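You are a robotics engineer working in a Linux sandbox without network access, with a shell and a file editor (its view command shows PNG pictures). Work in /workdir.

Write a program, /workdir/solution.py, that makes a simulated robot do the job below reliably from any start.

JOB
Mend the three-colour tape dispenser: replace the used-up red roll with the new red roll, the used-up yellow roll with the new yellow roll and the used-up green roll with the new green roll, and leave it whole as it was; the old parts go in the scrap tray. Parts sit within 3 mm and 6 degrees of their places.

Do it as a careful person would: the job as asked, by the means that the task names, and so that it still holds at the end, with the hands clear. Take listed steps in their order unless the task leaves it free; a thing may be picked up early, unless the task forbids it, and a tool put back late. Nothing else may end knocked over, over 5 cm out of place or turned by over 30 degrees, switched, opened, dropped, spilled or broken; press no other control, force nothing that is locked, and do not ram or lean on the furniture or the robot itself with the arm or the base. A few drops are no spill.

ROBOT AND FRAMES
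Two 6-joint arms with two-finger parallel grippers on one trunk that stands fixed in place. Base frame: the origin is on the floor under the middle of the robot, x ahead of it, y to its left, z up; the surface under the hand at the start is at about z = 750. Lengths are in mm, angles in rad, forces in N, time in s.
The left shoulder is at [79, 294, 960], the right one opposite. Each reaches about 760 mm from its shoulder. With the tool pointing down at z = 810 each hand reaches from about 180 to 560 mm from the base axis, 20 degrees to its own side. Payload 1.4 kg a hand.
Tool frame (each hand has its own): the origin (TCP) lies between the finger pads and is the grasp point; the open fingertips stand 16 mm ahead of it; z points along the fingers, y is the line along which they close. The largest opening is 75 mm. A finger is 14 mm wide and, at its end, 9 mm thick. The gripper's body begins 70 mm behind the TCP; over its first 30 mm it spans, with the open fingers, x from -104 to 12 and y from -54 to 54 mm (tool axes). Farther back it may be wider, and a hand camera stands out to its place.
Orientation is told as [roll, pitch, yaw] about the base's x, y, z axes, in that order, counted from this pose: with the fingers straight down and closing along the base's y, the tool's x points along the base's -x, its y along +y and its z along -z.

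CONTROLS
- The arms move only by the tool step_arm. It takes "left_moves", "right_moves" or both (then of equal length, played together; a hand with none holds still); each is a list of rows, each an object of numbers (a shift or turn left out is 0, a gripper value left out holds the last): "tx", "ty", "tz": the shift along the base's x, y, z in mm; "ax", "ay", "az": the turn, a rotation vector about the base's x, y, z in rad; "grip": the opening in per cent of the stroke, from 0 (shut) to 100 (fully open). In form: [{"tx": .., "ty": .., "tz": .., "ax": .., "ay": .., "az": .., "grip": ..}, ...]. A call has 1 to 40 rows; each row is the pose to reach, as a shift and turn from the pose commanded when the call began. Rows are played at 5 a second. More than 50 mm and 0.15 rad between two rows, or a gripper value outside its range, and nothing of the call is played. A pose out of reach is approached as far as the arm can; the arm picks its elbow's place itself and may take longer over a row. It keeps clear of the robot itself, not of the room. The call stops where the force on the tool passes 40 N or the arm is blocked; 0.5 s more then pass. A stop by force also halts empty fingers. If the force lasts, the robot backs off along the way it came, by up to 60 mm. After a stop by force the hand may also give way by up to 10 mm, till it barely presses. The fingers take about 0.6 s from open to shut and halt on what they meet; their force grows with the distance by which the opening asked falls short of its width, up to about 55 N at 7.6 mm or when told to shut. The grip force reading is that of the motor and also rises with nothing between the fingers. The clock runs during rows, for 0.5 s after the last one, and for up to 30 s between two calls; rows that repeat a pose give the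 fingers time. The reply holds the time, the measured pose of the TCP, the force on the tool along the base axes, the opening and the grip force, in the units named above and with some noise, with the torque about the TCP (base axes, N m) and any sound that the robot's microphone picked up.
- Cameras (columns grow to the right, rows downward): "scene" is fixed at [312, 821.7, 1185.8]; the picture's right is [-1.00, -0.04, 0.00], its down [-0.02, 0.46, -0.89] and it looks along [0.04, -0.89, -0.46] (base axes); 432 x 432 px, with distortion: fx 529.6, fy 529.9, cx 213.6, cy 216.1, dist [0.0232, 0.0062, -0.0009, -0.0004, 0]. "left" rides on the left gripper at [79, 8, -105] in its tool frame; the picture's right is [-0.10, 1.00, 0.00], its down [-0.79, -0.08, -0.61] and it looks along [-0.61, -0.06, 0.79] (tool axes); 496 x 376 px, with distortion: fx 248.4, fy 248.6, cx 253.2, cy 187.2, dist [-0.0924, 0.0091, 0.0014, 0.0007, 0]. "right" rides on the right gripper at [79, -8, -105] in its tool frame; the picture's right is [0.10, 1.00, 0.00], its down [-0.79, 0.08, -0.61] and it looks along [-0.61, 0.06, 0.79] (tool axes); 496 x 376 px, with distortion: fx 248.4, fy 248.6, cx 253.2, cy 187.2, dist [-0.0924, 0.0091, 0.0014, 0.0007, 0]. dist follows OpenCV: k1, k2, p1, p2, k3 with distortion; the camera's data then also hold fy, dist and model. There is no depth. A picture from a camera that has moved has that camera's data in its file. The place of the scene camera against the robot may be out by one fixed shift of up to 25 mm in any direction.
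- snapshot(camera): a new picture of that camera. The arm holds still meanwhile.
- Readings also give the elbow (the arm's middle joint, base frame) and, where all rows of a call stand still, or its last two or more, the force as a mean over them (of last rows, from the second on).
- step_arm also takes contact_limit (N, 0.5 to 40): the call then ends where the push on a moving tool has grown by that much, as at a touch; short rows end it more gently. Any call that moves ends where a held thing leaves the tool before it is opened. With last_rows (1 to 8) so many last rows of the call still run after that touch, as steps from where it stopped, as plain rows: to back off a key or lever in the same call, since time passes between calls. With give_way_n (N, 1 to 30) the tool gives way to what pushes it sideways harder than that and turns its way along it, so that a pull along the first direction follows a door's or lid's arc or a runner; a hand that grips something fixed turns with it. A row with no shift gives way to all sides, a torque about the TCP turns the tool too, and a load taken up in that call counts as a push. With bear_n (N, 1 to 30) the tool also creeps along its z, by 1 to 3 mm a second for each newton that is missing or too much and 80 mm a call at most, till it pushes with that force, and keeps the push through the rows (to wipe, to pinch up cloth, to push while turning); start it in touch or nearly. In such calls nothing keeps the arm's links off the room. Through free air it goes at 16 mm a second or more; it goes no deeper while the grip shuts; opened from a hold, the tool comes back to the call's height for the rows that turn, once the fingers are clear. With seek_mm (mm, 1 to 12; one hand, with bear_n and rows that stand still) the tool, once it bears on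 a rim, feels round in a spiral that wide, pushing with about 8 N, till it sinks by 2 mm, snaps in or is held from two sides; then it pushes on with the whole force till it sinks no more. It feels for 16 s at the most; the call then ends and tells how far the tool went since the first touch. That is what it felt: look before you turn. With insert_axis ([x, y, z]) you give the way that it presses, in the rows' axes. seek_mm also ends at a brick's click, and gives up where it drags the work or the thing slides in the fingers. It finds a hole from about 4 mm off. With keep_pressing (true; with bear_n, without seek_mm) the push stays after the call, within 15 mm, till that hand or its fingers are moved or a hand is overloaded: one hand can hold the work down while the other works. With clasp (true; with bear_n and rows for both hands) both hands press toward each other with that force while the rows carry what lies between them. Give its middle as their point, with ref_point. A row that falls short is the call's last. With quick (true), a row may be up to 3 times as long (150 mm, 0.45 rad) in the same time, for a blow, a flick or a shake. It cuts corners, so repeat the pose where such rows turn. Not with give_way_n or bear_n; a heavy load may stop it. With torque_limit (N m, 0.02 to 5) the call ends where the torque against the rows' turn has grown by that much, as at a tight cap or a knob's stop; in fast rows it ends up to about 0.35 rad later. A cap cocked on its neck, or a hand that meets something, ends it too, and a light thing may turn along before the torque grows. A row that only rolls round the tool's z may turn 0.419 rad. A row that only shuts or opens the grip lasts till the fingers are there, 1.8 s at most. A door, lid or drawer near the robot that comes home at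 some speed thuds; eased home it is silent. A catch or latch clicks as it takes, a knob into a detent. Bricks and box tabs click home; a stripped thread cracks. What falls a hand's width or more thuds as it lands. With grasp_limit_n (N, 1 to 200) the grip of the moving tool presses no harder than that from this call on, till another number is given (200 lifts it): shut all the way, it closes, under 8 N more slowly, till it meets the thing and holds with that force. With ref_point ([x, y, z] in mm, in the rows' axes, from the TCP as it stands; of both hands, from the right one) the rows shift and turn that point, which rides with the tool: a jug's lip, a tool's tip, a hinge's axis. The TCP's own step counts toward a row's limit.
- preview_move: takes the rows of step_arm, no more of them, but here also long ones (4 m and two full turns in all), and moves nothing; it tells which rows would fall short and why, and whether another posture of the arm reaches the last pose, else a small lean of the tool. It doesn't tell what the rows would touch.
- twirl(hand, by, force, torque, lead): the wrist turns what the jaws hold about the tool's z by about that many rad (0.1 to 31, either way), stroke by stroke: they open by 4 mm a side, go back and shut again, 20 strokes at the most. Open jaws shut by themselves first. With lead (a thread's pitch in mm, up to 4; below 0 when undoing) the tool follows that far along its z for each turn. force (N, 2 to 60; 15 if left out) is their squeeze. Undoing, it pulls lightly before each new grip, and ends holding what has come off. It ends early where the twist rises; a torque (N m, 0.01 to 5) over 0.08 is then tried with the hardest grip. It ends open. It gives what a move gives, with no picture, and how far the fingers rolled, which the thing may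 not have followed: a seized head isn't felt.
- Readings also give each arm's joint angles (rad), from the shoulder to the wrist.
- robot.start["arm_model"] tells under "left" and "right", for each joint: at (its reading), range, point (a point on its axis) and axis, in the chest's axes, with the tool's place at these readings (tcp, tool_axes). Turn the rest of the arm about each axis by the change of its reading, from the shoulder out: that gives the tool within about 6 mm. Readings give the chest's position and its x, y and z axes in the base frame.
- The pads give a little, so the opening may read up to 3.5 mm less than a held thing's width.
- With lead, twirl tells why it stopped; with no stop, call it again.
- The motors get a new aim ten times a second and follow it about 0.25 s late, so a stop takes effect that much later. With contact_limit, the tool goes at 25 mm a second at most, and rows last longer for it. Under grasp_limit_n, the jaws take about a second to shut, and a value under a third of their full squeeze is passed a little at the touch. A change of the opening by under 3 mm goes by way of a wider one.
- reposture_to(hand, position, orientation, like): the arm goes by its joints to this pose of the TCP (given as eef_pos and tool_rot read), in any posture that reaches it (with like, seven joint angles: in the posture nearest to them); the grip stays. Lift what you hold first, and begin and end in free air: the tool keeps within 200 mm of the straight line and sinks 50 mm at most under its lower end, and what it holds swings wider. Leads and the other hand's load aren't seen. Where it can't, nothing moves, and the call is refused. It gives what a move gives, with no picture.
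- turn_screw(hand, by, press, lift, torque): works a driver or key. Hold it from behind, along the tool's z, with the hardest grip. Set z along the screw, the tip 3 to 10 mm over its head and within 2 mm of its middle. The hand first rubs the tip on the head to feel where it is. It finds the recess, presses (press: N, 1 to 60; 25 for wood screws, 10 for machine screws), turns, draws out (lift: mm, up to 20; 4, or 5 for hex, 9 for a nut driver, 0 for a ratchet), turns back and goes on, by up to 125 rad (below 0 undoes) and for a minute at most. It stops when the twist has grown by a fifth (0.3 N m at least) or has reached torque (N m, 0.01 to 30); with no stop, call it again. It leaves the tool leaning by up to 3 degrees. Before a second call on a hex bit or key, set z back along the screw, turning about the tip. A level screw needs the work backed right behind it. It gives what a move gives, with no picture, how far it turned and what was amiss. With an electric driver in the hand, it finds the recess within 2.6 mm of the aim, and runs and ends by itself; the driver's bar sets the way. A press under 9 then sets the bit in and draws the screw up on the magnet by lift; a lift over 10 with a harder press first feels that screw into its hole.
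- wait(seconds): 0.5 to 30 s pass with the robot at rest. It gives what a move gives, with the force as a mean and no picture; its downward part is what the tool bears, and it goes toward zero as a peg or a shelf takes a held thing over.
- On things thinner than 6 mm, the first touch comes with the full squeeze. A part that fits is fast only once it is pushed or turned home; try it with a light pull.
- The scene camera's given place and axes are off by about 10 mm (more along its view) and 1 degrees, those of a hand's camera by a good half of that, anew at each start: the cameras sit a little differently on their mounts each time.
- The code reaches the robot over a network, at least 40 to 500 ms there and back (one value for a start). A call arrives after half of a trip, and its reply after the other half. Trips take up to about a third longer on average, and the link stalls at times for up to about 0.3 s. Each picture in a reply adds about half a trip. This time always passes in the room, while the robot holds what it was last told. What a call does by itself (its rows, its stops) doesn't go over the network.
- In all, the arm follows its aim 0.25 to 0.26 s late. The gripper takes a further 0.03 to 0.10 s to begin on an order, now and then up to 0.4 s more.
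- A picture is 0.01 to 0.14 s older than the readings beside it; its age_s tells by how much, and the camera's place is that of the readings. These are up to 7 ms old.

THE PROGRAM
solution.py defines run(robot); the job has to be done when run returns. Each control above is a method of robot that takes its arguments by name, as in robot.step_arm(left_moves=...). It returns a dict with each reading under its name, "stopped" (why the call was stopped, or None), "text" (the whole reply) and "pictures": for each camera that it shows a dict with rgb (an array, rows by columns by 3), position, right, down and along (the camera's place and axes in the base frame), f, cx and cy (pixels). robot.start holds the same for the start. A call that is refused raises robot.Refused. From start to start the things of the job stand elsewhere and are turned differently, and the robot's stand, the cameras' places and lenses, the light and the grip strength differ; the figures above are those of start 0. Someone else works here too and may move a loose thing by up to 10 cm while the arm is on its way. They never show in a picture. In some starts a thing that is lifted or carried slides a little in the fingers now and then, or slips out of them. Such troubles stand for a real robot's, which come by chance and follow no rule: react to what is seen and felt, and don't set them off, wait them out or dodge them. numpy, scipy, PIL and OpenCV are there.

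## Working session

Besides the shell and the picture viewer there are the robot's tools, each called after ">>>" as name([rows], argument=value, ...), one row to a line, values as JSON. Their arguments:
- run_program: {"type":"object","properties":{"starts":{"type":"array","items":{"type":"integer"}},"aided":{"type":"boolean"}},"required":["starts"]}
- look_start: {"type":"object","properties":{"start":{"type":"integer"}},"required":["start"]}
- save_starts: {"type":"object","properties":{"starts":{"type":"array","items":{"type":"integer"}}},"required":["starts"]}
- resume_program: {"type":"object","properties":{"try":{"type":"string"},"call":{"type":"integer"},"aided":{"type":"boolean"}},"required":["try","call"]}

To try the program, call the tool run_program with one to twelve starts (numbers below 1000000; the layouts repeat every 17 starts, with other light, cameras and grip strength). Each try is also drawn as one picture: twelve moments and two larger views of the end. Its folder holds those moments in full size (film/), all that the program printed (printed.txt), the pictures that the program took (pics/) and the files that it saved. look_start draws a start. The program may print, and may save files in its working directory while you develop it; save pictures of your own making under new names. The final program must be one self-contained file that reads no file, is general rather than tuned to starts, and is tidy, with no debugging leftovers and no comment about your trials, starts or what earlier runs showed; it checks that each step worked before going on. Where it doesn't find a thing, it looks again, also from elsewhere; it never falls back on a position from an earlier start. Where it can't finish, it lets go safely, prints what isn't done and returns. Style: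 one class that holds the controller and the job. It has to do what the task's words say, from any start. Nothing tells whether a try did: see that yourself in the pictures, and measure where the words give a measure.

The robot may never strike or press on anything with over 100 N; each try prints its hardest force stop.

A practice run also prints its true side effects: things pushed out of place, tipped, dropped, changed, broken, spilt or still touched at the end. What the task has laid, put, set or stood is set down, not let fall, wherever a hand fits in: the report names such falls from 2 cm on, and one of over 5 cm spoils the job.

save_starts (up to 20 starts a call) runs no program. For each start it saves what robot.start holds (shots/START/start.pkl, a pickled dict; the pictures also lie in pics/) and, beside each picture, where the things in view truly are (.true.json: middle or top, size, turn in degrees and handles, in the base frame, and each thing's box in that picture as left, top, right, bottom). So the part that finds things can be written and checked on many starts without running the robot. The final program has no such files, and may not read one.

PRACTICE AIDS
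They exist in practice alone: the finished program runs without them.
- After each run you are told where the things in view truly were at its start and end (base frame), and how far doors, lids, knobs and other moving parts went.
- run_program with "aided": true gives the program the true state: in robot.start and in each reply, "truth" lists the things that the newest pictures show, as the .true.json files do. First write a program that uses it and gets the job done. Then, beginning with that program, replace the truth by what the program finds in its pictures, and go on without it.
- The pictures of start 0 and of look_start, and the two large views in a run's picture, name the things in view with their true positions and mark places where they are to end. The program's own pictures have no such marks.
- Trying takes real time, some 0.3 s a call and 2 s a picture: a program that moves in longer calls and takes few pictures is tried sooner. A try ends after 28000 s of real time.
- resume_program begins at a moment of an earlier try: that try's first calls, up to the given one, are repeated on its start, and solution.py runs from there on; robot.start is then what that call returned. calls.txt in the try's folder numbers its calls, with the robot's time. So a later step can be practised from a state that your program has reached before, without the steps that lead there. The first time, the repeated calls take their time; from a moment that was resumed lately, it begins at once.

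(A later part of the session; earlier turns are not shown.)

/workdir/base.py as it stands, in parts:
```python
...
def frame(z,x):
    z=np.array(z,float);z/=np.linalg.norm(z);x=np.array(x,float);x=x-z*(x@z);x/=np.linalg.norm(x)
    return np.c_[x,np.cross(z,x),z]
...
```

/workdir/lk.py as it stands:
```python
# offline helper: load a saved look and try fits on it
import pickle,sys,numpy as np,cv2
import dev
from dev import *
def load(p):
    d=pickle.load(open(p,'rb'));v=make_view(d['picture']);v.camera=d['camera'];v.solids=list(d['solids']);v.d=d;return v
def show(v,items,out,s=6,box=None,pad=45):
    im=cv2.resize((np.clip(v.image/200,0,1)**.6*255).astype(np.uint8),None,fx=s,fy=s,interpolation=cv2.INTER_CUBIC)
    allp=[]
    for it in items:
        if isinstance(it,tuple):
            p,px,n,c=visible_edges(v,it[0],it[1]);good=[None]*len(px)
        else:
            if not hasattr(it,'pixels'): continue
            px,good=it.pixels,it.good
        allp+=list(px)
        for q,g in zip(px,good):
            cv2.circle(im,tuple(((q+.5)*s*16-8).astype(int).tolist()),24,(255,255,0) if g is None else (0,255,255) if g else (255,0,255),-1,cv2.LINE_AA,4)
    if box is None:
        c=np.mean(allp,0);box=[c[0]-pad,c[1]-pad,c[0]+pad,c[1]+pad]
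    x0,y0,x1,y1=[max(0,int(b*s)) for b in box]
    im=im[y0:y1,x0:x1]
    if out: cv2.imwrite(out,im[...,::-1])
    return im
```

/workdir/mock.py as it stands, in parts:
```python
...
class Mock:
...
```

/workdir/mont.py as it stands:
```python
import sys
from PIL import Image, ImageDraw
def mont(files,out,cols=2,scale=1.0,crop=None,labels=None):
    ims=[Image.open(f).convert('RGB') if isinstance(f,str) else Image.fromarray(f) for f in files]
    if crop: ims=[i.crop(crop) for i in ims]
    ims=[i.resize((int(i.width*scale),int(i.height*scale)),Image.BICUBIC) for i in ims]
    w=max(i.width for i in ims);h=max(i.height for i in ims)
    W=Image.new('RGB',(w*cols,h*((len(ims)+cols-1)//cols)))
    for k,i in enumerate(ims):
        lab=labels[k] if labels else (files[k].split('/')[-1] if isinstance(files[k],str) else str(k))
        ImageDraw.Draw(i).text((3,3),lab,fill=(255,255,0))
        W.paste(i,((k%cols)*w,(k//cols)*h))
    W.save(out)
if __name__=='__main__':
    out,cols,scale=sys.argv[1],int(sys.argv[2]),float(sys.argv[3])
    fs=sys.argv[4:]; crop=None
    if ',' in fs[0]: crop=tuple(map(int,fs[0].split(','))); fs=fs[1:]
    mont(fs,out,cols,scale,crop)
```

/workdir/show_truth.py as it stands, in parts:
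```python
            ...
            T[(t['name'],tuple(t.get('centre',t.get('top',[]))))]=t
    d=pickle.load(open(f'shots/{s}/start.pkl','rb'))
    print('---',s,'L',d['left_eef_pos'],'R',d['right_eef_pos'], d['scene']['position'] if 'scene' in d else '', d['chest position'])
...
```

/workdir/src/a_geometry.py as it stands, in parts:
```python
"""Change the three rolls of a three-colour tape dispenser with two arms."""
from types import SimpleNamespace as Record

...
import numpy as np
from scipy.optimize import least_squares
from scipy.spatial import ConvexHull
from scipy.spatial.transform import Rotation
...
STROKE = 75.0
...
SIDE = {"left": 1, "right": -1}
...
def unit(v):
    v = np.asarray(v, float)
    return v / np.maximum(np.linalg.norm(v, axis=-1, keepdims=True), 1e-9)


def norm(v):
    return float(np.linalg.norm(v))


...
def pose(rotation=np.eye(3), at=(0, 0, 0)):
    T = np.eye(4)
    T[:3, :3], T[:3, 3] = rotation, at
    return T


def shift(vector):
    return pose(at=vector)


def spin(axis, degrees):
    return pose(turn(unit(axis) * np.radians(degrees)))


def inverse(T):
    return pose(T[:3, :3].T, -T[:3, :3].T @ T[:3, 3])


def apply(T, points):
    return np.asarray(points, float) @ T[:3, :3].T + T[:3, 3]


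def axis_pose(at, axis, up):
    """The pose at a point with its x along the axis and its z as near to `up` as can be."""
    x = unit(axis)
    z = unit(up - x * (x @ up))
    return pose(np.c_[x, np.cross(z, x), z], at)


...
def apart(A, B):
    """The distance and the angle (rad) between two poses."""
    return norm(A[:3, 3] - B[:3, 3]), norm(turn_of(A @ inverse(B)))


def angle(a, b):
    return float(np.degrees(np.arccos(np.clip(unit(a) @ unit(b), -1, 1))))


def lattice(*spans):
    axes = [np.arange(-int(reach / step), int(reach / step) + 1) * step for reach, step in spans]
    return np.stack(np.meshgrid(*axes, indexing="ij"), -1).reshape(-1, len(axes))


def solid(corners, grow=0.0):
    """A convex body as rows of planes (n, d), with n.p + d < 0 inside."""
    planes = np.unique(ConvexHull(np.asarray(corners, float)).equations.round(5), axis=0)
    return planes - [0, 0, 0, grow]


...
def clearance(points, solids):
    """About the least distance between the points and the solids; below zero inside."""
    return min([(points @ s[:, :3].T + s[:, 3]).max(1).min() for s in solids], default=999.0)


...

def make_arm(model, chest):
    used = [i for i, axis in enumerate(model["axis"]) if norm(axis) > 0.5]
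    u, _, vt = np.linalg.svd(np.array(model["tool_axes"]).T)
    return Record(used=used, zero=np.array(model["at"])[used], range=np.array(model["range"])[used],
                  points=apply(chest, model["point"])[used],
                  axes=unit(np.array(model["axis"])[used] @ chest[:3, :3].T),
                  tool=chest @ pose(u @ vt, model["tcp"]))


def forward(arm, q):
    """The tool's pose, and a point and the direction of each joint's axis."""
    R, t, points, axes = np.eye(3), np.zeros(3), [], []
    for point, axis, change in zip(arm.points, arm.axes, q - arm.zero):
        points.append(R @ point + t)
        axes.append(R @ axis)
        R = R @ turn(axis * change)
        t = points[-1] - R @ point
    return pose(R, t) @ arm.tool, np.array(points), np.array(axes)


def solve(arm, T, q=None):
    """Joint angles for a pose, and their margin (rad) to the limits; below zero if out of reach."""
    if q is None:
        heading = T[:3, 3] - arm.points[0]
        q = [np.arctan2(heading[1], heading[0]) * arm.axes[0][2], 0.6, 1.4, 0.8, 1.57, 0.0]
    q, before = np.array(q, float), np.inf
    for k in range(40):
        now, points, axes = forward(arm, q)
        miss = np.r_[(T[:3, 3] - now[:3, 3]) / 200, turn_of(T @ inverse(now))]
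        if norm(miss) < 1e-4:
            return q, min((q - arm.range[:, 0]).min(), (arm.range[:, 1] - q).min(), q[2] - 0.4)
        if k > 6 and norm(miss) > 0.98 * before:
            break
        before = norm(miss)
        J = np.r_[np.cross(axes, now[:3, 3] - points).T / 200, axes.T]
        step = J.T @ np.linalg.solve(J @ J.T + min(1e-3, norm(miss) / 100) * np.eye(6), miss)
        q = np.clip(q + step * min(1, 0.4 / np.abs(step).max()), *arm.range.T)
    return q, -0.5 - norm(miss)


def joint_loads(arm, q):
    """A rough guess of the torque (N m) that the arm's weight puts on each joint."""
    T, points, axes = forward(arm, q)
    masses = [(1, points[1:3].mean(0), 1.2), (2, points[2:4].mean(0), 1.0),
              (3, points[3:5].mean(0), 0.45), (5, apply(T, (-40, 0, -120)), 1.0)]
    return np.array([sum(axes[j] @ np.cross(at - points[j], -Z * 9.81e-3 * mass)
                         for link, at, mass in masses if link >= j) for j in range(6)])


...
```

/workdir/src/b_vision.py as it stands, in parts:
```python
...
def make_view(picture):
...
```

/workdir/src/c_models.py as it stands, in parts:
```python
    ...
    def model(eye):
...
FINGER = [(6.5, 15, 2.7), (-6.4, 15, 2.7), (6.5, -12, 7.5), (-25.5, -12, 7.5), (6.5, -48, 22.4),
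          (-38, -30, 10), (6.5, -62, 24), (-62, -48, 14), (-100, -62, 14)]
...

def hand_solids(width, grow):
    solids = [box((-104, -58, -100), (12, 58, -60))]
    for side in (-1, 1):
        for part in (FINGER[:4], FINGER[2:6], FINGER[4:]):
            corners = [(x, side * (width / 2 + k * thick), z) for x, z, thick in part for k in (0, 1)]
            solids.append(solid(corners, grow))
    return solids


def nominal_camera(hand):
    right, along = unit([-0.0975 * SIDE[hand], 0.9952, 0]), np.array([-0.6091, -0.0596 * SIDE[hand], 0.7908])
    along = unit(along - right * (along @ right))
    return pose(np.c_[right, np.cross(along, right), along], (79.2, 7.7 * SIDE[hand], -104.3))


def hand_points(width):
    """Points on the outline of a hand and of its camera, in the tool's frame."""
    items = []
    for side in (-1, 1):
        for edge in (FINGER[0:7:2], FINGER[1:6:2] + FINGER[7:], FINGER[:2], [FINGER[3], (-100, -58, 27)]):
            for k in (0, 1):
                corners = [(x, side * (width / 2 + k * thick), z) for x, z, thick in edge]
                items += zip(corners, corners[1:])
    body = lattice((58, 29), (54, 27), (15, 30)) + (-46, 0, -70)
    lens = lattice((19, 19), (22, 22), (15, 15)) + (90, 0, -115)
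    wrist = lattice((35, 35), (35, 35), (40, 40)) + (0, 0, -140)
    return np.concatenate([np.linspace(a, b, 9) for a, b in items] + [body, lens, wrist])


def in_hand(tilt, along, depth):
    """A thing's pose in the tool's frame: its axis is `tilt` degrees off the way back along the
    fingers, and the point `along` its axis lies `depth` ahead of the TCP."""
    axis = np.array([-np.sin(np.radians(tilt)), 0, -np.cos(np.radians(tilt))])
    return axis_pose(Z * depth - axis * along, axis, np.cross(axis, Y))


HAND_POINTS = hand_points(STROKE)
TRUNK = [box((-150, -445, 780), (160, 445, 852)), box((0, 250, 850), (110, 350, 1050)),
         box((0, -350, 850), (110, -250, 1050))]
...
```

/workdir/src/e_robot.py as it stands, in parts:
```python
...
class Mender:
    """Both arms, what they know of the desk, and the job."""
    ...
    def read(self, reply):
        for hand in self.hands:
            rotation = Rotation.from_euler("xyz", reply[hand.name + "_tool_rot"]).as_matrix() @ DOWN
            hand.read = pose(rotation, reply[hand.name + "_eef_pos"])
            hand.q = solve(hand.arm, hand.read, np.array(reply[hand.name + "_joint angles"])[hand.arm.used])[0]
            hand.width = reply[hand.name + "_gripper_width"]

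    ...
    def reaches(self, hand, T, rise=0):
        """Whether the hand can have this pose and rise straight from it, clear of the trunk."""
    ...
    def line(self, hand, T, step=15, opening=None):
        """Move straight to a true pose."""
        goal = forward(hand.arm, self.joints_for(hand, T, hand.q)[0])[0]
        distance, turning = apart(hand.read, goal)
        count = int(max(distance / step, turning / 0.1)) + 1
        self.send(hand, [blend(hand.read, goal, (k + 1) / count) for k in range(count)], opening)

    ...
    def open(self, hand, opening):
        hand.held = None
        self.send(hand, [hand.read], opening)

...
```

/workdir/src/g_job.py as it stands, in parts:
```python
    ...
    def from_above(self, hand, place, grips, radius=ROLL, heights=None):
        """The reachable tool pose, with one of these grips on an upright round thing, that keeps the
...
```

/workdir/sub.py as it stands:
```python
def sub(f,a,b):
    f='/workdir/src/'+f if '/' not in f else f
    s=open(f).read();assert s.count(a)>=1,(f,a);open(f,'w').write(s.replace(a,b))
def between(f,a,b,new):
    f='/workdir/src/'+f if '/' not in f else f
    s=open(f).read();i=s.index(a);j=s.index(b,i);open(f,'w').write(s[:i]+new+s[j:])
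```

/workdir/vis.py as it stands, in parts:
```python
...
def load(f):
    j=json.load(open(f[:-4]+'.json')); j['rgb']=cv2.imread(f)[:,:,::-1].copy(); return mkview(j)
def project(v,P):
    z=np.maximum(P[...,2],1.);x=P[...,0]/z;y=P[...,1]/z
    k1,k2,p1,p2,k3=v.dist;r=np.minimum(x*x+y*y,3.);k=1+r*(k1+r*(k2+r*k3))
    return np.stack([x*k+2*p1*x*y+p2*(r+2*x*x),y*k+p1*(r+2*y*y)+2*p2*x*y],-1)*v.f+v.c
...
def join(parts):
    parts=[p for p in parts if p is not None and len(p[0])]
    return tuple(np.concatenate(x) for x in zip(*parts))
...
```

View /workdir/v/a.jpg

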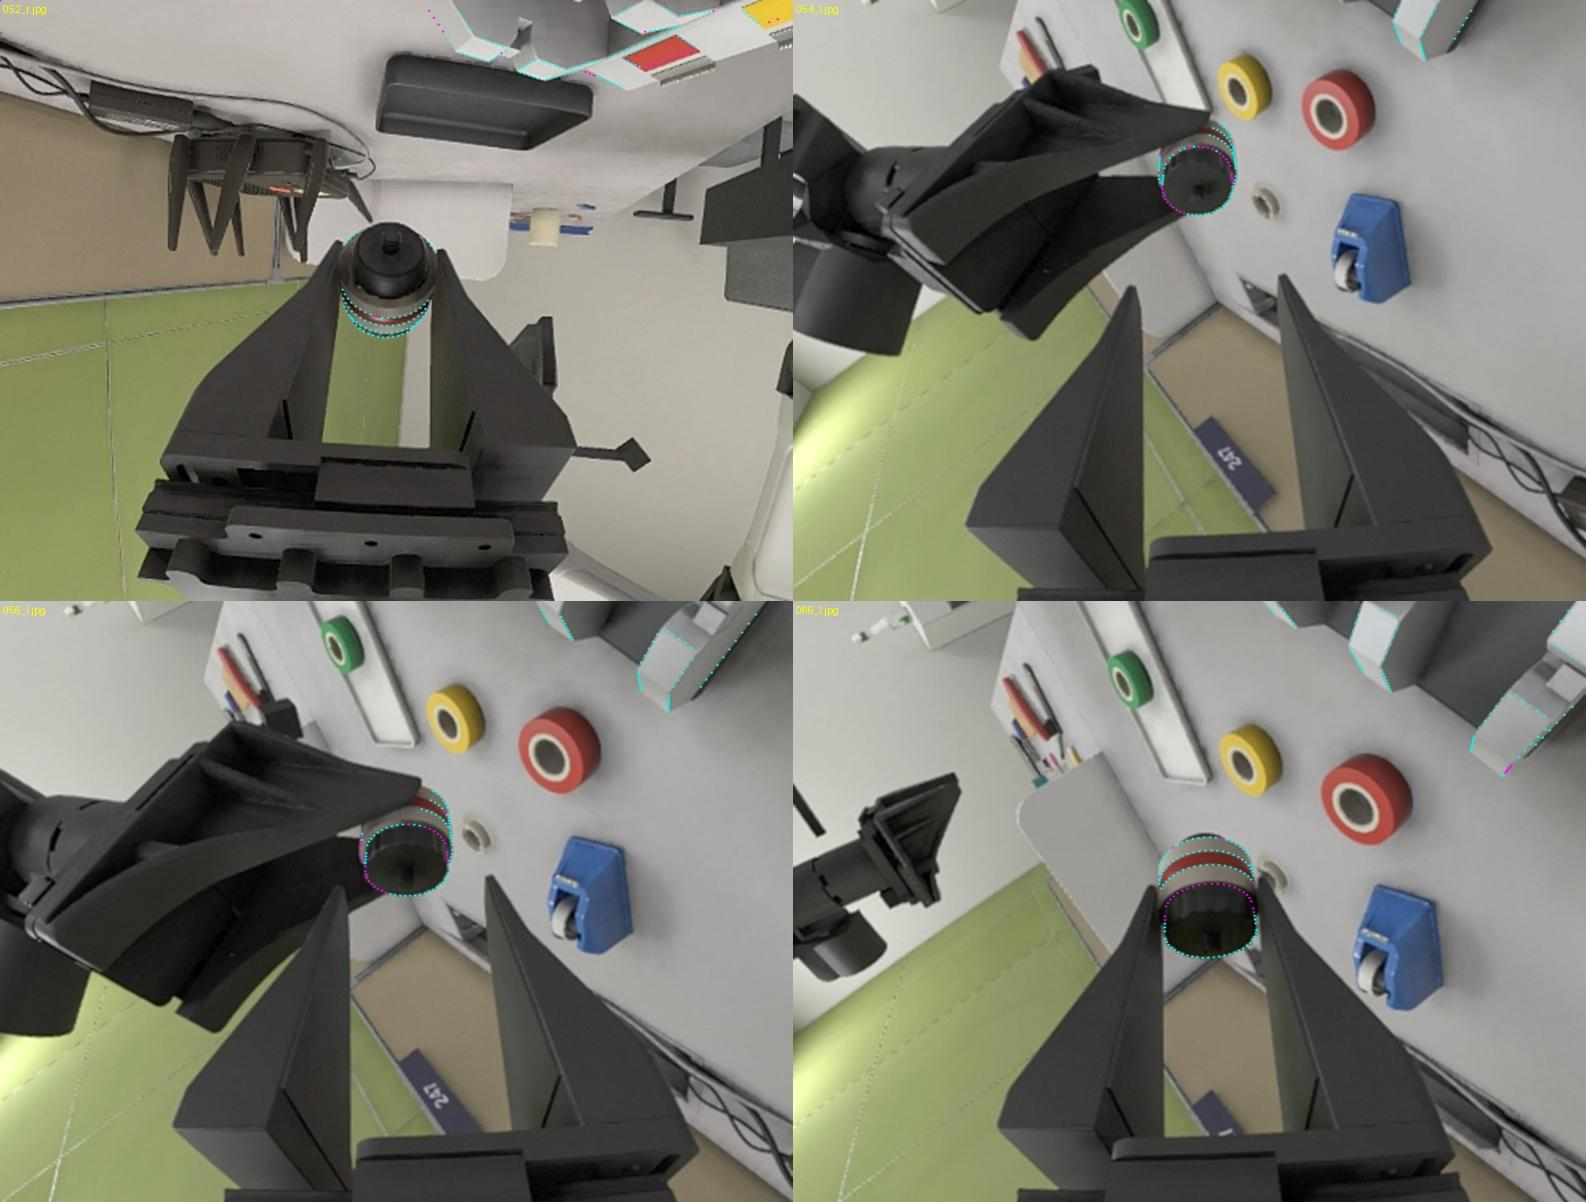

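```bash
cd /workdir && cat t_plan.py; python3 - <<'E'
import pickle,json,glob,numpy as np
np.set_printoptions(precision=2,suppress=True,linewidth=200)
s=pickle.load(open('shots/0/start.pkl','rb'))
print(np.array(s['arm_model']['left']['range']));print(np.array(s['arm_model']['left']['axis']));print(np.array(s['arm_model']['left']['point']),s['arm_model']['left']['at'],s['arm_model']['left']['tcp'])
for k in range(17):
    T={}
    for f in glob.glob(f'shots/{k}/pics/*.true.json'):
        d=json.load(open(f))
        for t in (d if isinstance(d,list) else d.get('things',d)):
            if 'centre' in t: T[t['name']]=t['centre']
    r,g=np.array(T['used-up red roll']),np.array(T['used-up green roll'])
    print(k,'disp',T['used-up yellow roll'][:2],round(np.degrees(np.arctan2(*(r-g)[1::-1]))),'tray',T.get('scrap tray',[0,0])[:2],[T.get(c+' roll',[None])[:2] for c in('red','yellow','green')],'sup',T.get('supply tray',[0,0])[:2],'blue',T.get('tape dispenser',[0,0])[:2])
E
```

```text
from mock import *
import json
def truth(s):
    T={}
    for f in glob.glob(f'/workdir/shots/{s}/pics/*.true.json'):
        for t in json.load(open(f))['things']: T[t['name']]=t
    return T
for s in range(17):
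    m=Mender(Mock(s));T=truth(s);c=lambda n:np.array(T[n]['centre'])
    m.dispenser=axis_pose(c('used-up yellow roll'),c('used-up red roll')-c('used-up green roll'),Z);m.bare+=1
    m.tray=shift((*c('scrap tray')[:2],750))@spin(Z,T['scrap tray']['yaw']+90);m.rolls={k:c(k+' roll') for k in COLOURS}
    o=f'{s:2} '
    for k in COLOURS:
        try: side,g=m.at_bay(k,SIDE_GRIPS);o+=f" bay {np.degrees(turn_of(side)[0]):3.0f}/{[g is x for x in SIDE_GRIPS].index(True)}"
        except Trouble: o+=' BAY!!!'
        for h in m.hands:
            p=m.from_above(h,m.rolls[k],TOP_GRIPS);o+=f" {h.name[0]}"+(f"{[p.grip is x for x in TOP_GRIPS].index(True)}:{p.crowding:<3.0f}" if p else '--   ')
        o+=' |'
    m.left.holds=TOP_GRIPS[0]
    for k in range(3):
        p=apply(m.tray,m.scrap_spot())+Z*13.5;ps=[m.from_above(m.left,p,[shift(g[:3,0]*-15)@g],CORE) for g in COLLAR_GRIPS];m.scrap.append(p);o+=' '+'/'.join(f'{p.crowding:.0f}' if p else '--' for p in ps)
    for k in COLOURS:
        if not m.workable(m.rolls[k]):
            p=m.from_above(m.right,m.rolls[k],TOP_GRIPS)
            try: o+=f' {m.free_spot(k,p.grip)[:2].astype(int)}'
            except Exception as e: o+=' NOSPOT'
    print(o)
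[[-2.58  3.02]
 [-1.54  2.06]
 [ 0.    0.  ]
 [ 0.03  3.05]
 [-1.54  1.54]
 [ 0.03  3.11]
 [-2.06  2.06]]
[[ 0.    0.   -1.  ]
 [ 0.29  0.96  0.  ]
 [ 0.    0.    0.  ]
 [ 0.29  0.96  0.  ]
 [ 0.29  0.96  0.  ]
 [ 0.96 -0.29 -0.  ]
 [ 0.    0.    1.  ]]
[[ 60.  300.  -40.9]
 [ 79.2 294.3   0. ]
 [ 79.2 294.3   0. ]
 [140.9 275.9 256. ]
 [382.6 204.  261.6]
 [420.3 192.8 187.5]
 [382.4 203.9 152.3]] [0.2892, 0.24644, 0.0, 1.54235, 1.35472, 1.56521, 0.28815] [337.9, 203.3, 21.5]
0 disp [384.0, 72.0] 37 tray [471.0, 338.0] [[572.0, -43.0], [265.0, -298.0], [370.0, -93.0]] sup [471.0, -228.0] blue [612.0, 37.0]
1 disp [349.0, -92.0] 99 tray [422.0, 154.0] [[493.0, -200.0], [347.0, -333.0], [370.0, -428.0]] sup [349.0, -346.0] blue [562.0, -113.0]
2 disp [362.0, 128.0] 144 tray [486.0, 330.0] [[395.0, -140.0], [318.0, -145.0], [354.0, -259.0]] sup [395.0, -140.0] blue [612.0, 87.0]
3 disp [336.0, 82.0] 87 tray [401.0, 344.0] [[336.0, -65.0], [541.0, 126.0], [465.0, -294.0]] sup [395.0, -190.0] blue [0, 0]
4 disp [457.0, 35.0] 97 tray [367.0, 261.0] [[499.0, -121.0], [331.0, -157.0], [377.0, -328.0]] sup [395.0, -240.0] blue [0, 0]
5 disp [384.0, 128.0] 34 tray [356.0, 364.0] [[308.0, -262.0], [492.0, -243.0], [360.0, -116.0]] sup [407.0, -135.0] blue [0, 0]
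6 disp [344.0, -54.0] 106 tray [355.0, 173.0] [[186.0, -455.0], [328.0, -231.0], [429.0, -230.0]] sup [295.0, -340.0] blue [512.0, -113.0]
7 disp [453.0, 92.0] 49 tray [497.0, 326.0] [[486.0, -102.0], [393.0, -76.0], [313.0, -188.0]] sup [445.0, -90.0] blue [0, 0]
8 disp [391.0, -13.0] 96 tray [381.0, 207.0] [[509.0, -103.0], [281.0, -198.0], [294.0, -375.0]] sup [395.0, -290.0] blue [612.0, -63.0]
9 disp [474.0, 88.0] 96 tray [459.0, 300.0] [[539.0, -361.0], [406.0, -114.0], [624.0, -100.0]] sup [495.0, -240.0] blue [0, 0]
10 disp [382.0, -173.0] 81 tray [245.0, 114.0] [[222.0, -45.0], [189.0, -434.0], [439.0, -454.0]] sup [295.0, -340.0] blue [0, 0]
11 disp [498.0, 85.0] 96 tray [444.0, 344.0] [[403.0, -249.0], [625.0, -92.0], [409.0, -80.0]] sup [477.0, -232.0] blue [0, 0]
12 disp [314.0, 35.0] 50 tray [415.0, 280.0] [[232.0, -138.0], [416.0, -126.0], [324.0, -271.0]] sup [307.0, -263.0] blue [0, 0]
13 disp [393.0, -23.0] 52 tray [388.0, 237.0] [[476.0, -284.0], [340.0, -404.0], [263.0, -193.0]] sup [395.0, -290.0] blue [0, 0]
14 disp [482.0, -24.0] 122 tray [411.0, 190.0] [[418.0, -298.0], [486.0, -375.0], [505.0, -274.0]] sup [418.0, -297.0] blue [0, 0]
15 disp [360.0, -124.0] 72 tray [413.0, 132.0] [[450.0, -461.0], [380.0, -316.0], [504.0, -245.0]] sup [395.0, -340.0] blue [0, 0]
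16 disp [348.0, 42.0] 76 tray [300.0, 262.0] [[485.0, -93.0], [363.0, -362.0], [315.0, -126.0]] sup [345.0, -240.0] blue [0, 0]
```

```bash
cd /workdir && cat mock.py | head -40; cat > t_bay.py <<'E'
from mock import *
import json
def truth(s):
    T={}
    for f in glob.glob(f'/workdir/shots/{s}/pics/*.true.json'):
        for t in json.load(open(f))['things']: T[t['name']]=t
    return T
for s in range(17):
    m=Mender(Mock(s));T=truth(s);c=lambda n:np.array(T[n]['centre'])
    m.dispenser=axis_pose(c('used-up yellow roll'),c('used-up red roll')-c('used-up green roll'),Z);m.bare+=1
    o=f'{s:2} '
    for h in m.hands:
      for tilt in (113,-67):
        o+=f' | {h.name[0]}{tilt}'
        for k in COLOURS:
            r='  --'
            for side in (0,-8,8,-16,16,-22,22):
                if m.reaches(h,m.bay(k)@spin(X,side)@inverse(in_hand(tilt,0,9)),50): r=f'{side:4}';break
            o+=r
    m.tray=shift((*c('scrap tray')[:2],750))@spin(Z,T['scrap tray']['yaw']+90);m.rolls={k:c(k+' roll') for k in COLOURS}
    o+=' | R rolls '
    for k in COLOURS:
        p=m.from_above(m.right,m.rolls[k],TOP_GRIPS);o+=(f" {[p.grip is x for x in TOP_GRIPS].index(True)}:{p.crowding:<3.0f}" if p else ' --   ')
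    print(o)
E
python3 t_bay.py
```

```text
# kinematic stand-in: no physics, pictures are those of the start
import dev,pickle,sys,os
from dev import *
class Mock:
    class Refused(Exception): pass
    def __init__(s,n):
        s.start=pickle.load(open(f'/workdir/shots/{n}/start.pkl','rb'));s.now={k:v for k,v in s.start.items() if k!='pictures'};s.m=Mender(s)
        s.T={h.name:h.read for h in s.m.hands};s.q={h.name:h.q for h in s.m.hands};s.rows=0
    def step_arm(s,left_moves=None,right_moves=None,**k):
        for h,rows in zip(s.m.hands,(left_moves,right_moves)):
            if not rows: continue
            T0=P=s.T[h.name];assert len(rows)<=40
            for r in rows:
                T=pose(turn([r['ax'],r['ay'],r['az']])@T0[:3,:3],T0[:3,3]+[r['tx'],r['ty'],r['tz']]);d,a=apart(T,P);assert d<50 and a<.15,(d,a);P=T
                s.q[h.name],m=solve(h.arm,T,s.q[h.name]);s.rows+=1
                if m<0: print('short',h.name,m,T[:3,3])
                if 'grip' in r: s.now[h.name+'_gripper_width']=r['grip']*.75
            s.T[h.name]=T;q=np.zeros(7);q[h.arm.used]=s.q[h.name]
            s.now.update({h.name+'_eef_pos':T[:3,3],h.name+'_tool_rot':Rotation.from_matrix(T[:3,:3]@DOWN).as_euler('xyz'),h.name+'_joint angles':q})
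        return dict(s.now,stopped=None,text='')
    def snapshot(s,camera):
        p=dict(s.start['pictures'][camera])
        if camera!='scene':
            C=s.T[camera]@[h for h in s.m.hands if h.name==camera][0].mount;p.update(position=C[:3,3],right=C[:3,0],down=C[:3,1],along=C[:3,2])
        return dict(pictures={camera:p},text='')
if __name__=='__main__':
    os.makedirs('/tmp/mock',exist_ok=True);os.chdir('/tmp/mock');run(Mock(sys.argv[1]));print(open('log.txt').read()[-2500:])
 0  | l113   0   0   0 | l-67  --  --  -- | r113   0   0   0 | r-67  --  --  -- | R rolls  1:0   0:0   0:0  
 1  | l113  --  --  -- | l-67  --  --  -- | r113   0   0   0 | r-67  --  --  -- | R rolls  0:0   0:0   0:0  
 2  | l113  --  --  -- | l-67  --  --  -- | r113  -8  -8  -8 | r-67  --  --  -- | R rolls  0:0   0:0   0:0  
 3  | l113  --  --  -- | l-67  --  --  -- | r113   0   0   0 | r-67  --  --  -- | R rolls  0:9   3:0   0:0  
 4  | l113  --  --  -- | l-67  --  --  -- | r113  -8   0   0 | r-67  --  --  -- | R rolls  0:0   0:0   0:0  
 5  | l113   0   0   0 | l-67  --  --  -- | r113  16   0   0 | r-67  --  --  -- | R rolls  0:0   0:0   0:0  
 6  | l113  --  --  -- | l-67  --  --  -- | r113   0   0   0 | r-67  --  --  -- | R rolls  5:0   0:0   0:0  
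 7  | l113   0   0   0 | l-67  --  --  -- | r113  --   0   0 | r-67  --  --  -- | R rolls  0:0   0:0   0:0  
 8  | l113  --  --  -- | l-67  --  --  -- | r113   0   0   0 | r-67  --  --  -- | R rolls  0:0   0:0   0:0  
 9  | l113  --  --  -- | l-67  --  --  -- | r113 -16  -8   0 | r-67  --  --  -- | R rolls  0:0   0:0   2:0  
10  | l113  --  --  -- | l-67  --  --  -- | r113   0   0   0 | r-67  --  --  -- | R rolls  5:0   5:0   0:0  
11  | l113  --  --  -- | l-67  --  --  -- | r113 -22 -16  -8 | r-67  --  --  -- | R rolls  0:0   2:0   0:0  
12  | l113   0   0   8 | l-67  --  --  -- | r113   0   0   8 | r-67  --  --  -- | R rolls  5:0   0:0   0:0  
13  | l113   0   0   0 | l-67  --  --  -- | r113   0   0   0 | r-67  --  --  -- | R rolls  0:0   0:0   0:0  
14  | l113  --  --  -- | l-67  --  --  -- | r113   0   0  -8 | r-67  --  --  -- | R rolls  0:0   0:0   0:0  
15  | l113  --  --  -- | l-67  --  --  -- | r113   0   0   0 | r-67  --  --  -- | R rolls  0:0   0:0   0:0  
16  | l113  --  --  -- | l-67  --  --  -- | r113   0   0   0 | r-67  --  --  -- | R rolls  0:0   0:0   0:0  
```

```bash
cd /workdir && sed -i 's/m.bay(k)@spin(X,side)@inverse/m.bay(k)@spin(X,side+180*(tilt<0))@inverse/' t_bay.py && python3 t_bay.py
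```

```text
 0  | l113   0   0   0 | l-67  --  --   0 | r113   0   0   0 | r-67  --  --  -- | R rolls  1:0   0:0   0:0  
 1  | l113  --  --  -- | l-67   0   0   0 | r113   0   0   0 | r-67  --  --  16 | R rolls  0:0   0:0   0:0  
 2  | l113  --  --  -- | l-67   0   0   0 | r113  -8  -8  -8 | r-67  -8  -8  -8 | R rolls  0:0   0:0   0:0  
 3  | l113  --  --  -- | l-67   0   0   0 | r113   0   0   0 | r-67  --  --  -- | R rolls  0:9   3:0   0:0  
 4  | l113  --  --  -- | l-67   0   0   0 | r113  -8   0   0 | r-67  --  --  -- | R rolls  0:0   0:0   0:0  
 5  | l113   0   0   0 | l-67  --  --  -- | r113  16   0   0 | r-67  --  --  -- | R rolls  0:0   0:0   0:0  
 6  | l113  --  --  -- | l-67   0   0   0 | r113   0   0   0 | r-67  --  --   8 | R rolls  5:0   0:0   0:0  
 7  | l113   0   0   0 | l-67  --   0   0 | r113  --   0   0 | r-67  --  --  -- | R rolls  0:0   0:0   0:0  
 8  | l113  --  --  -- | l-67   0   0   0 | r113   0   0   0 | r-67  --  --  -- | R rolls  0:0   0:0   0:0  
 9  | l113  --  --  -- | l-67   0   0   0 | r113 -16  -8   0 | r-67  --  --  -- | R rolls  0:0   0:0   2:0  
10  | l113  --  --  -- | l-67   0  -8 -22 | r113   0   0   0 | r-67  --  --  -- | R rolls  5:0   5:0   0:0  
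11  | l113  --  --  -- | l-67   0   0   0 | r113 -22 -16  -8 | r-67  --  --  -- | R rolls  0:0   2:0   0:0  
12  | l113   0   0   8 | l-67   0   0   0 | r113   0   0   8 | r-67  --  --  -- | R rolls  5:0   0:0   0:0  
13  | l113   0   0   0 | l-67   0   0   0 | r113   0   0   0 | r-67  --  --  -- | R rolls  0:0   0:0   0:0  
14  | l113  --  --  -- | l-67   0   0 -16 | r113   0   0  -8 | r-67  -8  -8   0 | R rolls  0:0   0:0   0:0  
15  | l113  --  --  -- | l-67   0   0  -8 | r113   0   0   0 | r-67  --  --  -- | R rolls  0:0   0:0   0:0  
16  | l113  --  --  -- | l-67   0   0   0 | r113   0   0   0 | r-67  --  --  -- | R rolls  0:0   0:0   0:0  
```

```bash
cd /workdir && python3 - <<'E'
from lk import *
from mont import mont
ims=[]
for s in (7,2,10,11):
    st=pickle.load(open(f'shots/{s}/start.pkl','rb'));v=make_view(st['pictures']['scene']);im=np.uint8(np.clip(v.image*1.3,0,255)).copy()
    for y in (-300,-400,-500,-600,-700,-800,-900):
        p=project(v,apply(inverse(v.camera),[(200,y,750),(600,y,750)])).astype(int);cv2.line(im,tuple(p[0].tolist()),tuple(p[1].tolist()),(255,255,0),1);cv2.putText(im,str(y),tuple(p[1].tolist()),0,.3,(255,0,0))
    ims.append(im[:260])
mont(ims,'v/a.jpg',2,1.6,labels=['7','2','10','11'])
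E
```

```text
(no output)
```

View /workdir/v/a.jpg

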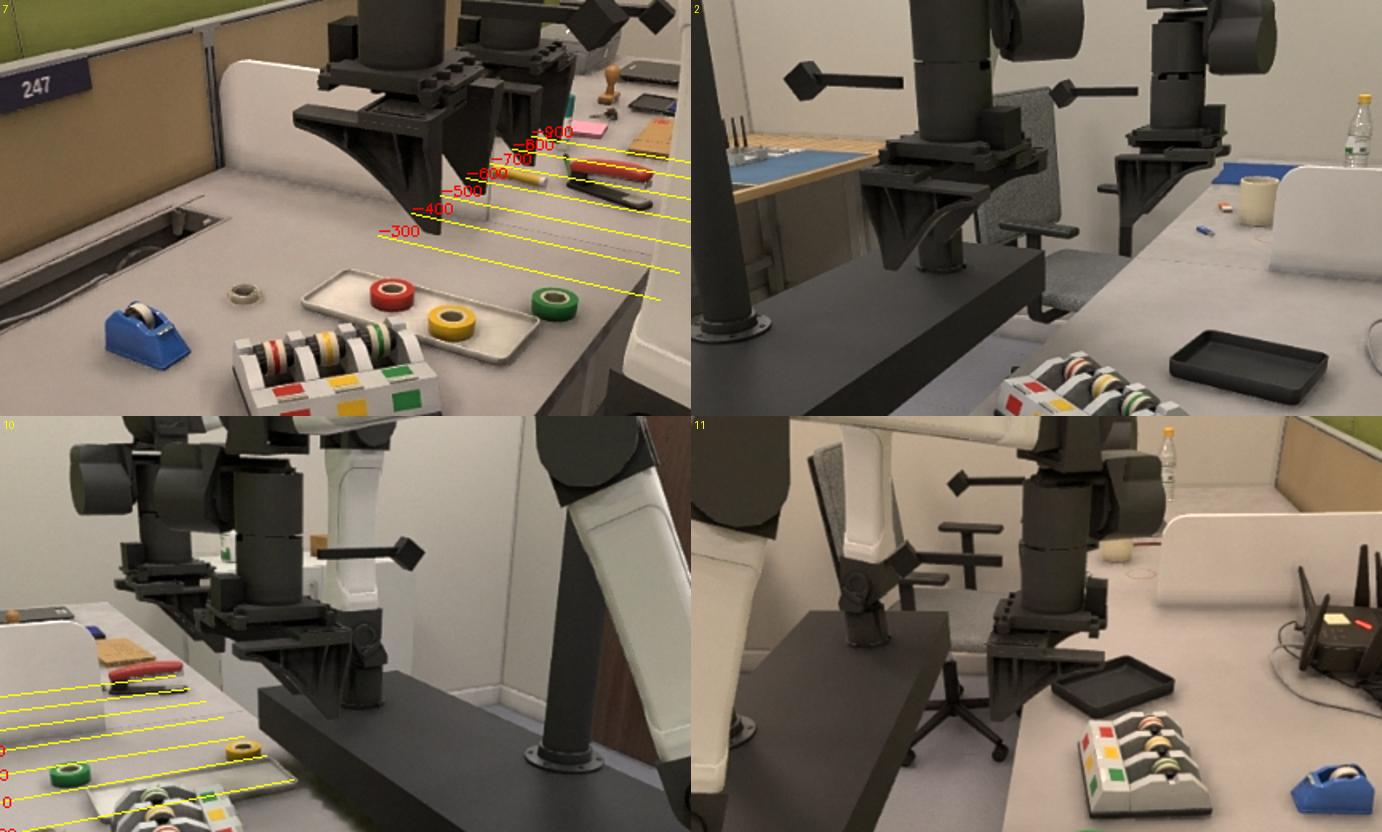

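```bash
cd /workdir && mkdir -p old && cp -r src old/src_A && cp dev.py old/dev_A.py && python3 - <<'E'
from sub import *
s=open('src/a_geometry.py').read()
a=s.index('def make_arm');b=s.index('def forward')
s=s[:a]+'''def make_arm(model, chest):
    """An arm that turns, bends three times in an upright plane, leans out of it and rolls."""
    used = [i for i, axis in enumerate(model["axis"]) if norm(axis) > 0.5]
    u, _, vt = np.linalg.svd(np.array(model["tool_axes"]).T)
    points, axes = apply(chest, model["point"])[used], unit(np.array(model["axis"])[used] @ chest[:3, :3].T)
    tool = chest @ pose(u @ vt, model["tcp"])
    wrist = points[5] + axes[5] * ((points[4] - points[5]) @ axes[5])
    flat = unit((wrist - points[0]) * (1, 1, 0)) + 1j * Z
    arm = Record(used=used, zero=np.array(model["at"])[used], range=np.array(model["range"])[used],
                 points=points, axes=axes, tool=tool, wrist=apply(inverse(tool), wrist),
                 shoulder=(points[1] - points[0]) @ flat, links=np.abs(np.diff(points[1:4] @ flat)),
                 offset=(wrist - points[3]) @ flat / (axes[4] @ flat))
    arm.start = link_angles(arm, tool)
    return arm


def link_angles(arm, T):
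    """The joints' angles, but for their zeros, at one or many poses of the tool."""
    x, z = T[..., :3, 0], T[..., :3, 2]
    wrist = T[..., :3, :3] @ arm.wrist + T[..., :3, 3] - arm.points[0]
    out = unit(wrist * (1, 1, 0))
    across, flat = np.cross(Z, out), out + 1j * Z
    ahead = unit(np.cross(z, across))
    hand, (upper, fore) = (ahead * flat).sum(-1), arm.links
    span = (wrist * flat).sum(-1) - arm.shoulder - arm.offset * hand
    bend = np.arccos(np.clip((upper ** 2 + abs(span) ** 2 - fore ** 2) / (2 * upper * abs(span)), -1, 1))
    first = np.angle(span) + bend
    second = np.angle(span - upper * np.exp(1j * first))
    return np.stack([-np.arctan2(out[..., 1], out[..., 0]), -first, first - second, second - np.angle(hand),
                     np.arcsin(np.clip((z * across).sum(-1), -1, 1)),
                     np.arctan2((np.cross(ahead, x) * z).sum(-1), -(ahead * x).sum(-1))], -1)


def solve(arm, T):
    """The joint angles for one or many poses of the tool."""
    middle = arm.range.mean(1)
    return (arm.zero + link_angles(arm, T) - arm.start - middle + np.pi) % (2 * np.pi) - np.pi + middle


def margin(arm, q):
    """How far (rad) joint angles are from their limits and from a straight elbow."""
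    return np.minimum(np.minimum(q - arm.range[:, 0], arm.range[:, 1] - q).min(-1), q[..., 2] - 0.4)


'''+s[b:]
a=s.index('def solve(arm, T, q=None)');b=s.index('def joint_loads')
s=s[:a]+s[b:]
s=s.replace('from scipy.optimize import least_squares\n','')
open('src/a_geometry.py','w').write(s)
E
cat > /tmp/t.py <<'E'
import pickle,time
exec(open('/workdir/src/a_geometry.py').read())
np.set_printoptions(precision=3,suppress=True)
for n in (0,5,11):
  st=pickle.load(open(f'/workdir/shots/{n}/start.pkl','rb'));chest=pose(np.transpose(st["chest axes"]), st["chest position"])
  for h in SIDE:
    arm=make_arm(st['arm_model'][h],chest);e=[]
    for k in range(300):
        q=np.array([0,.7,1.4,.5,1.57,0])+np.random.uniform(-1,1,6)*[1,.7,.8,.9,1,2]
        T=forward(arm,q)[0];q2=solve(arm,T);e.append([*apart(T,forward(arm,q2)[0]),np.abs(q-q2).max()])
    print(n,h,np.percentile(e,[50,95,100],axis=0).T.ravel())
c=pickle.load(open('/workdir/runs/016_start0/calls.pkl','rb'));st=pickle.load(open(f'/workdir/shots/0/start.pkl','rb'));chest=pose(np.transpose(st["chest axes"]), st["chest position"])
for h in SIDE:
    arm=make_arm(st['arm_model'][h],chest);e=[]
    for k,kw,r in c:
        if 't' in r:
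            T=pose(Rotation.from_euler("xyz", r[h + "_tool_rot"]).as_matrix() @ np.diag([-1.,1,-1]),r[h+'_eef_pos']);q=solve(arm,T)
            e.append([*apart(T,forward(arm,q)[0]),np.abs(q-np.array(r[h+'_joint angles'])[arm.used]).max()])
    print(h,np.percentile(e,[50,95,100],axis=0).T.ravel())
E
python3 /tmp/t.py; grep -n least_squares src/*.py
```

```text
0 left [0.025 0.038 0.046 0.    0.    0.    0.    0.    0.   ]
0 right [ 539.495 1148.891 1444.181    2.162    3.055    3.128    2.236    4.156
    4.671]
5 left [0.017 0.033 0.038 0.    0.    0.    0.    0.    0.   ]
5 right [ 647.599 1233.93  1447.946    2.145    3.04     3.139    2.389    3.902
    4.625]
11 left [0.028 0.053 0.065 0.    0.    0.    0.    0.    0.   ]
11 right [ 502.079 1160.79  1402.567    2.167    3.055    3.142    2.342    4.744
    5.075]
left [0.016 0.027 0.029 0.    0.    0.    0.002 0.003 0.006]
right [219.531 497.309 505.532   1.285   2.572   3.06    1.823   2.815   3.906]
```

```bash
cd /workdir && python3 - <<'E'
import pickle,numpy as np
np.set_printoptions(precision=2,suppress=True,linewidth=200)
s=pickle.load(open('shots/0/start.pkl','rb'));m=s['arm_model']['right']
print(np.c_[m['range'],m['axis'],m['point'],m['at']])
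E
```

```text
[[  -2.58    3.02    0.      0.      1.     60.   -300.    -40.9     0.74]
 [  -1.54    2.06   -0.67    0.74    0.     74.8  -286.5     0.      0.24]
 [   0.      0.      0.      0.      0.     74.8  -286.5     0.      0.  ]
 [   0.03    3.05   -0.67    0.74    0.    120.6  -244.6   256.6     1.55]
 [  -1.54    1.54   -0.67    0.74    0.    306.9   -74.5   261.5     1.36]
 [   0.03    3.11   -0.74   -0.67    0.01  335.8   -48.2   187.3     1.57]
 [  -2.06    2.06   -0.     -0.01   -1.    306.5   -75.    152.2     0.74]]
```

```bash
cd /workdir && python3 - <<'E'
s=open('src/a_geometry.py').read()
s=s.replace('''                 offset=(wrist - points[3]) @ flat / (axes[4] @ flat))
''','''                 offset=(wrist - points[3]) @ flat / (sense * axes[4] @ flat),
                 senses=np.array([sense, 1, 1, 1, sense, sense]))
''').replace('''    flat = unit((wrist - points[0]) * (1, 1, 0)) + 1j * Z
''','''    flat, sense = unit((wrist - points[0]) * (1, 1, 0)) + 1j * Z, -np.sign(axes[0][2])
''').replace('''    middle = arm.range.mean(1)
    return (arm.zero + link_angles(arm, T) - arm.start - middle + np.pi) % (2 * np.pi) - np.pi + middle''','''    q, middle = arm.zero + arm.senses * (link_angles(arm, T) - arm.start), arm.range.mean(1)
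    return (q - middle + np.pi) % (2 * np.pi) - np.pi + middle''')
open('src/a_geometry.py','w').write(s)
E
python3 /tmp/t.py
```

```text
0 left [0.025 0.041 0.048 0.    0.    0.    0.    0.    0.   ]
0 right [0.041 0.066 0.08  0.    0.    0.    0.    0.    0.001]
5 left [0.019 0.033 0.038 0.    0.    0.    0.    0.    0.   ]
5 right [0.018 0.035 0.039 0.    0.    0.    0.    0.    0.001]
11 left [0.026 0.055 0.066 0.    0.    0.    0.    0.    0.   ]
11 right [0.005 0.009 0.012 0.    0.    0.    0.    0.    0.   ]
left [0.016 0.027 0.029 0.    0.    0.    0.002 0.003 0.006]
right [0.024 0.036 0.044 0.    0.    0.    0.002 0.003 0.005]
```

```bash
cd /workdir && python3 - <<'E'
s=open('src/c_models.py').read()
a=s.index('def hand_solids');b=s.index('def nominal_camera')
s=s[:a]+'''def hand_parts(width):
    """The corners of a hand's two fingers, body, wrist and camera, in the tool's frame."""
    fingers = [np.array([(x, side * (width / 2 + k * thick), z) for x, z, thick in FINGER for k in (0, 1)])
               for side in (-1, 1)]
    corners = np.array([(x, y, z) for x in (-1, 1) for y in (-1, 1) for z in (-1, 1)])
    return fingers + [corners * half + middle for half, middle in (
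        ((58, 56, 19), (-46, 0, -81)), ((34, 34, 55), (-45, 0, -155)), ((58, 19, 15), (46, 0, -116)))]


@lru_cache(None)
def hand_shape(width):
    """A hand's convex parts, and points along their edges that are densest at the fingertips."""
    parts, points = hand_parts(width), []
    for finger in parts[:2]:
        for a, b in ((0, 2), (0, 12), (1, 5), (2, 16), (3, 17), (5, 13), (3, 7), (7, 17)):
            points.append(finger[a] + np.outer(np.linspace(0, 1, 14 if a < 4 < b else 5) ** 2, finger[b] - finger[a]))
    for low, high in ((part.min(0), part.max(0)) for part in parts[2:]):
        points.append(low + (lattice((1, 0.5), (1, 1), (1, 1)) + 1) / 2 * (high - low))
    return Record(solids=[solid(part) for part in parts], points=np.concatenate(points))


def hand_solids(width, grow=0.0):
    return [planes - [0, 0, 0, grow] for planes in hand_shape(round(width)).solids]


def hand_points(width=STROKE):
    return hand_shape(round(width)).points


def hands_apart(A, width, B, other_width):
    """The clearance between two hands."""
    return min(clearance(apply(inverse(B) @ A, hand_points(width)), hand_solids(other_width)),
               clearance(apply(inverse(A) @ B, hand_points(other_width)), hand_solids(width)))


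'''+s[b:]
a=s.index('def hand_points(width):\n    """Points on the outline');b=s.index('def in_hand')
s=s[:a]+s[b:]
s=s.replace('HAND_POINTS = hand_points(STROKE)\n','')
open('src/c_models.py','w').write(s)
s=open('src/a_geometry.py').read()
s=s.replace('from types import','from functools import lru_cache\nfrom types import')
open('src/a_geometry.py','w').write(s)
E
cat > /tmp/t.py <<'E'
import pickle,time
exec(''.join(open(f'/workdir/src/{f}.py').read() for f in('a_geometry','b_vision','c_models')))
print(len(hand_points(40)),[len(s) for s in hand_solids(40)])
Q=range(0,181,15);print(' '*28,*[f'{q:4}' for q in Q])
t=time.time()
for name,Ls,wL,wR,al,dep in(('collar',[(113,-2,9),(-67,-2,9)],33.4,42,14,12),('roll',[(113,0,9),(-67,0,9)],53,67,0,12)):
  for L in Ls:
    for tilt in(-8,4,17,25,39):
        A=spin(X,180*(L[0]<0))@inverse(in_hand(*L))
        print(f'{name:6} {str(L):14} {tilt:4} ',*[f'{hands_apart(A,wL,spin(X,q)@inverse(in_hand(tilt,al,dep)),wR):4.0f}' for q in Q])
print(time.time()-t)
E
python3 /tmp/t.py
```

```text
305 [8, 8, 6, 6, 6]
                                0   15   30   45   60   75   90  105  120  135  150  165  180
collar (113, -2, 9)     -8     1   -2   -2   -2   -3   -2   -1   -2   -1   -1   -2   -2    0
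collar (113, -2, 9)      4     1   -2   -2   -1   -2   -1    2    3   -1   -2   -1   -2    1
collar (113, -2, 9)     17     1   -2   -1   -0   -2    0    3    2   -2   -2   -1   -1    1
collar (113, -2, 9)     25     1   -2   -2   -0   -2    1    4    1   -2   -2   -2   -0    2
collar (113, -2, 9)     39    -5   -4   -6   -0   -1    3    1   -1   -2   -3   -2   -0    2
collar (-67, -2, 9)     -8    -4   -4   -1   -0   -1   -0    1    3   -3  -13  -18  -21  -23
collar (-67, -2, 9)      4   -14  -14   -5    1   -1    1    3    3   -3  -17  -17  -17  -17
collar (-67, -2, 9)     17   -14  -14   -5   -2   -2    2    5   -2   -8  -11  -10  -12  -10
collar (-67, -2, 9)     25   -14  -14   -5   -8   -3    2    5   -2  -10  -13   -9   -4    2
collar (-67, -2, 9)     39   -19  -18  -18   -8   -3    0    3   -0   -2   -3   -1    1    3
roll   (113, 0, 9)      -8     0   -4   -4   -5   -4   -4   -4   -5   -6   -6   -6   -8   -8
roll   (113, 0, 9)       4     0   -4   -4   -5   -4   -3   -4   -3   -1   -5   -4   -4   -1
roll   (113, 0, 9)      17     0   -4   -4   -5   -4   -3   -1    0   -4   -5   -4   -4    0
roll   (113, 0, 9)      25     0   -4   -4   -4   -3   -1    3   -4   -4   -5   -4   -4    0
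roll   (113, 0, 9)      39   -13  -10  -15   -4   -1   -0   -4   -4   -5   -5   -4   -4    1
roll   (-67, 0, 9)      -8   -14  -14   -5   -4   -5   -5   -7   -7   -7  -12  -20  -31  -30
roll   (-67, 0, 9)       4   -15  -13   -4   -5   -6   -5   -2    1   -3  -11  -11  -11  -12
roll   (-67, 0, 9)      17   -15  -14   -3   -5   -4   -0    4    2   -3  -10  -12   -9   -3
roll   (-67, 0, 9)      25   -14  -13   -3   -5   -3    1    5   -1   -4  -12   -4   -5   -2
roll   (-67, 0, 9)      39   -29  -27  -20   -5   -1    3   -2   -6   -6   -5   -3   -4   -1
0.22382569313049316
```

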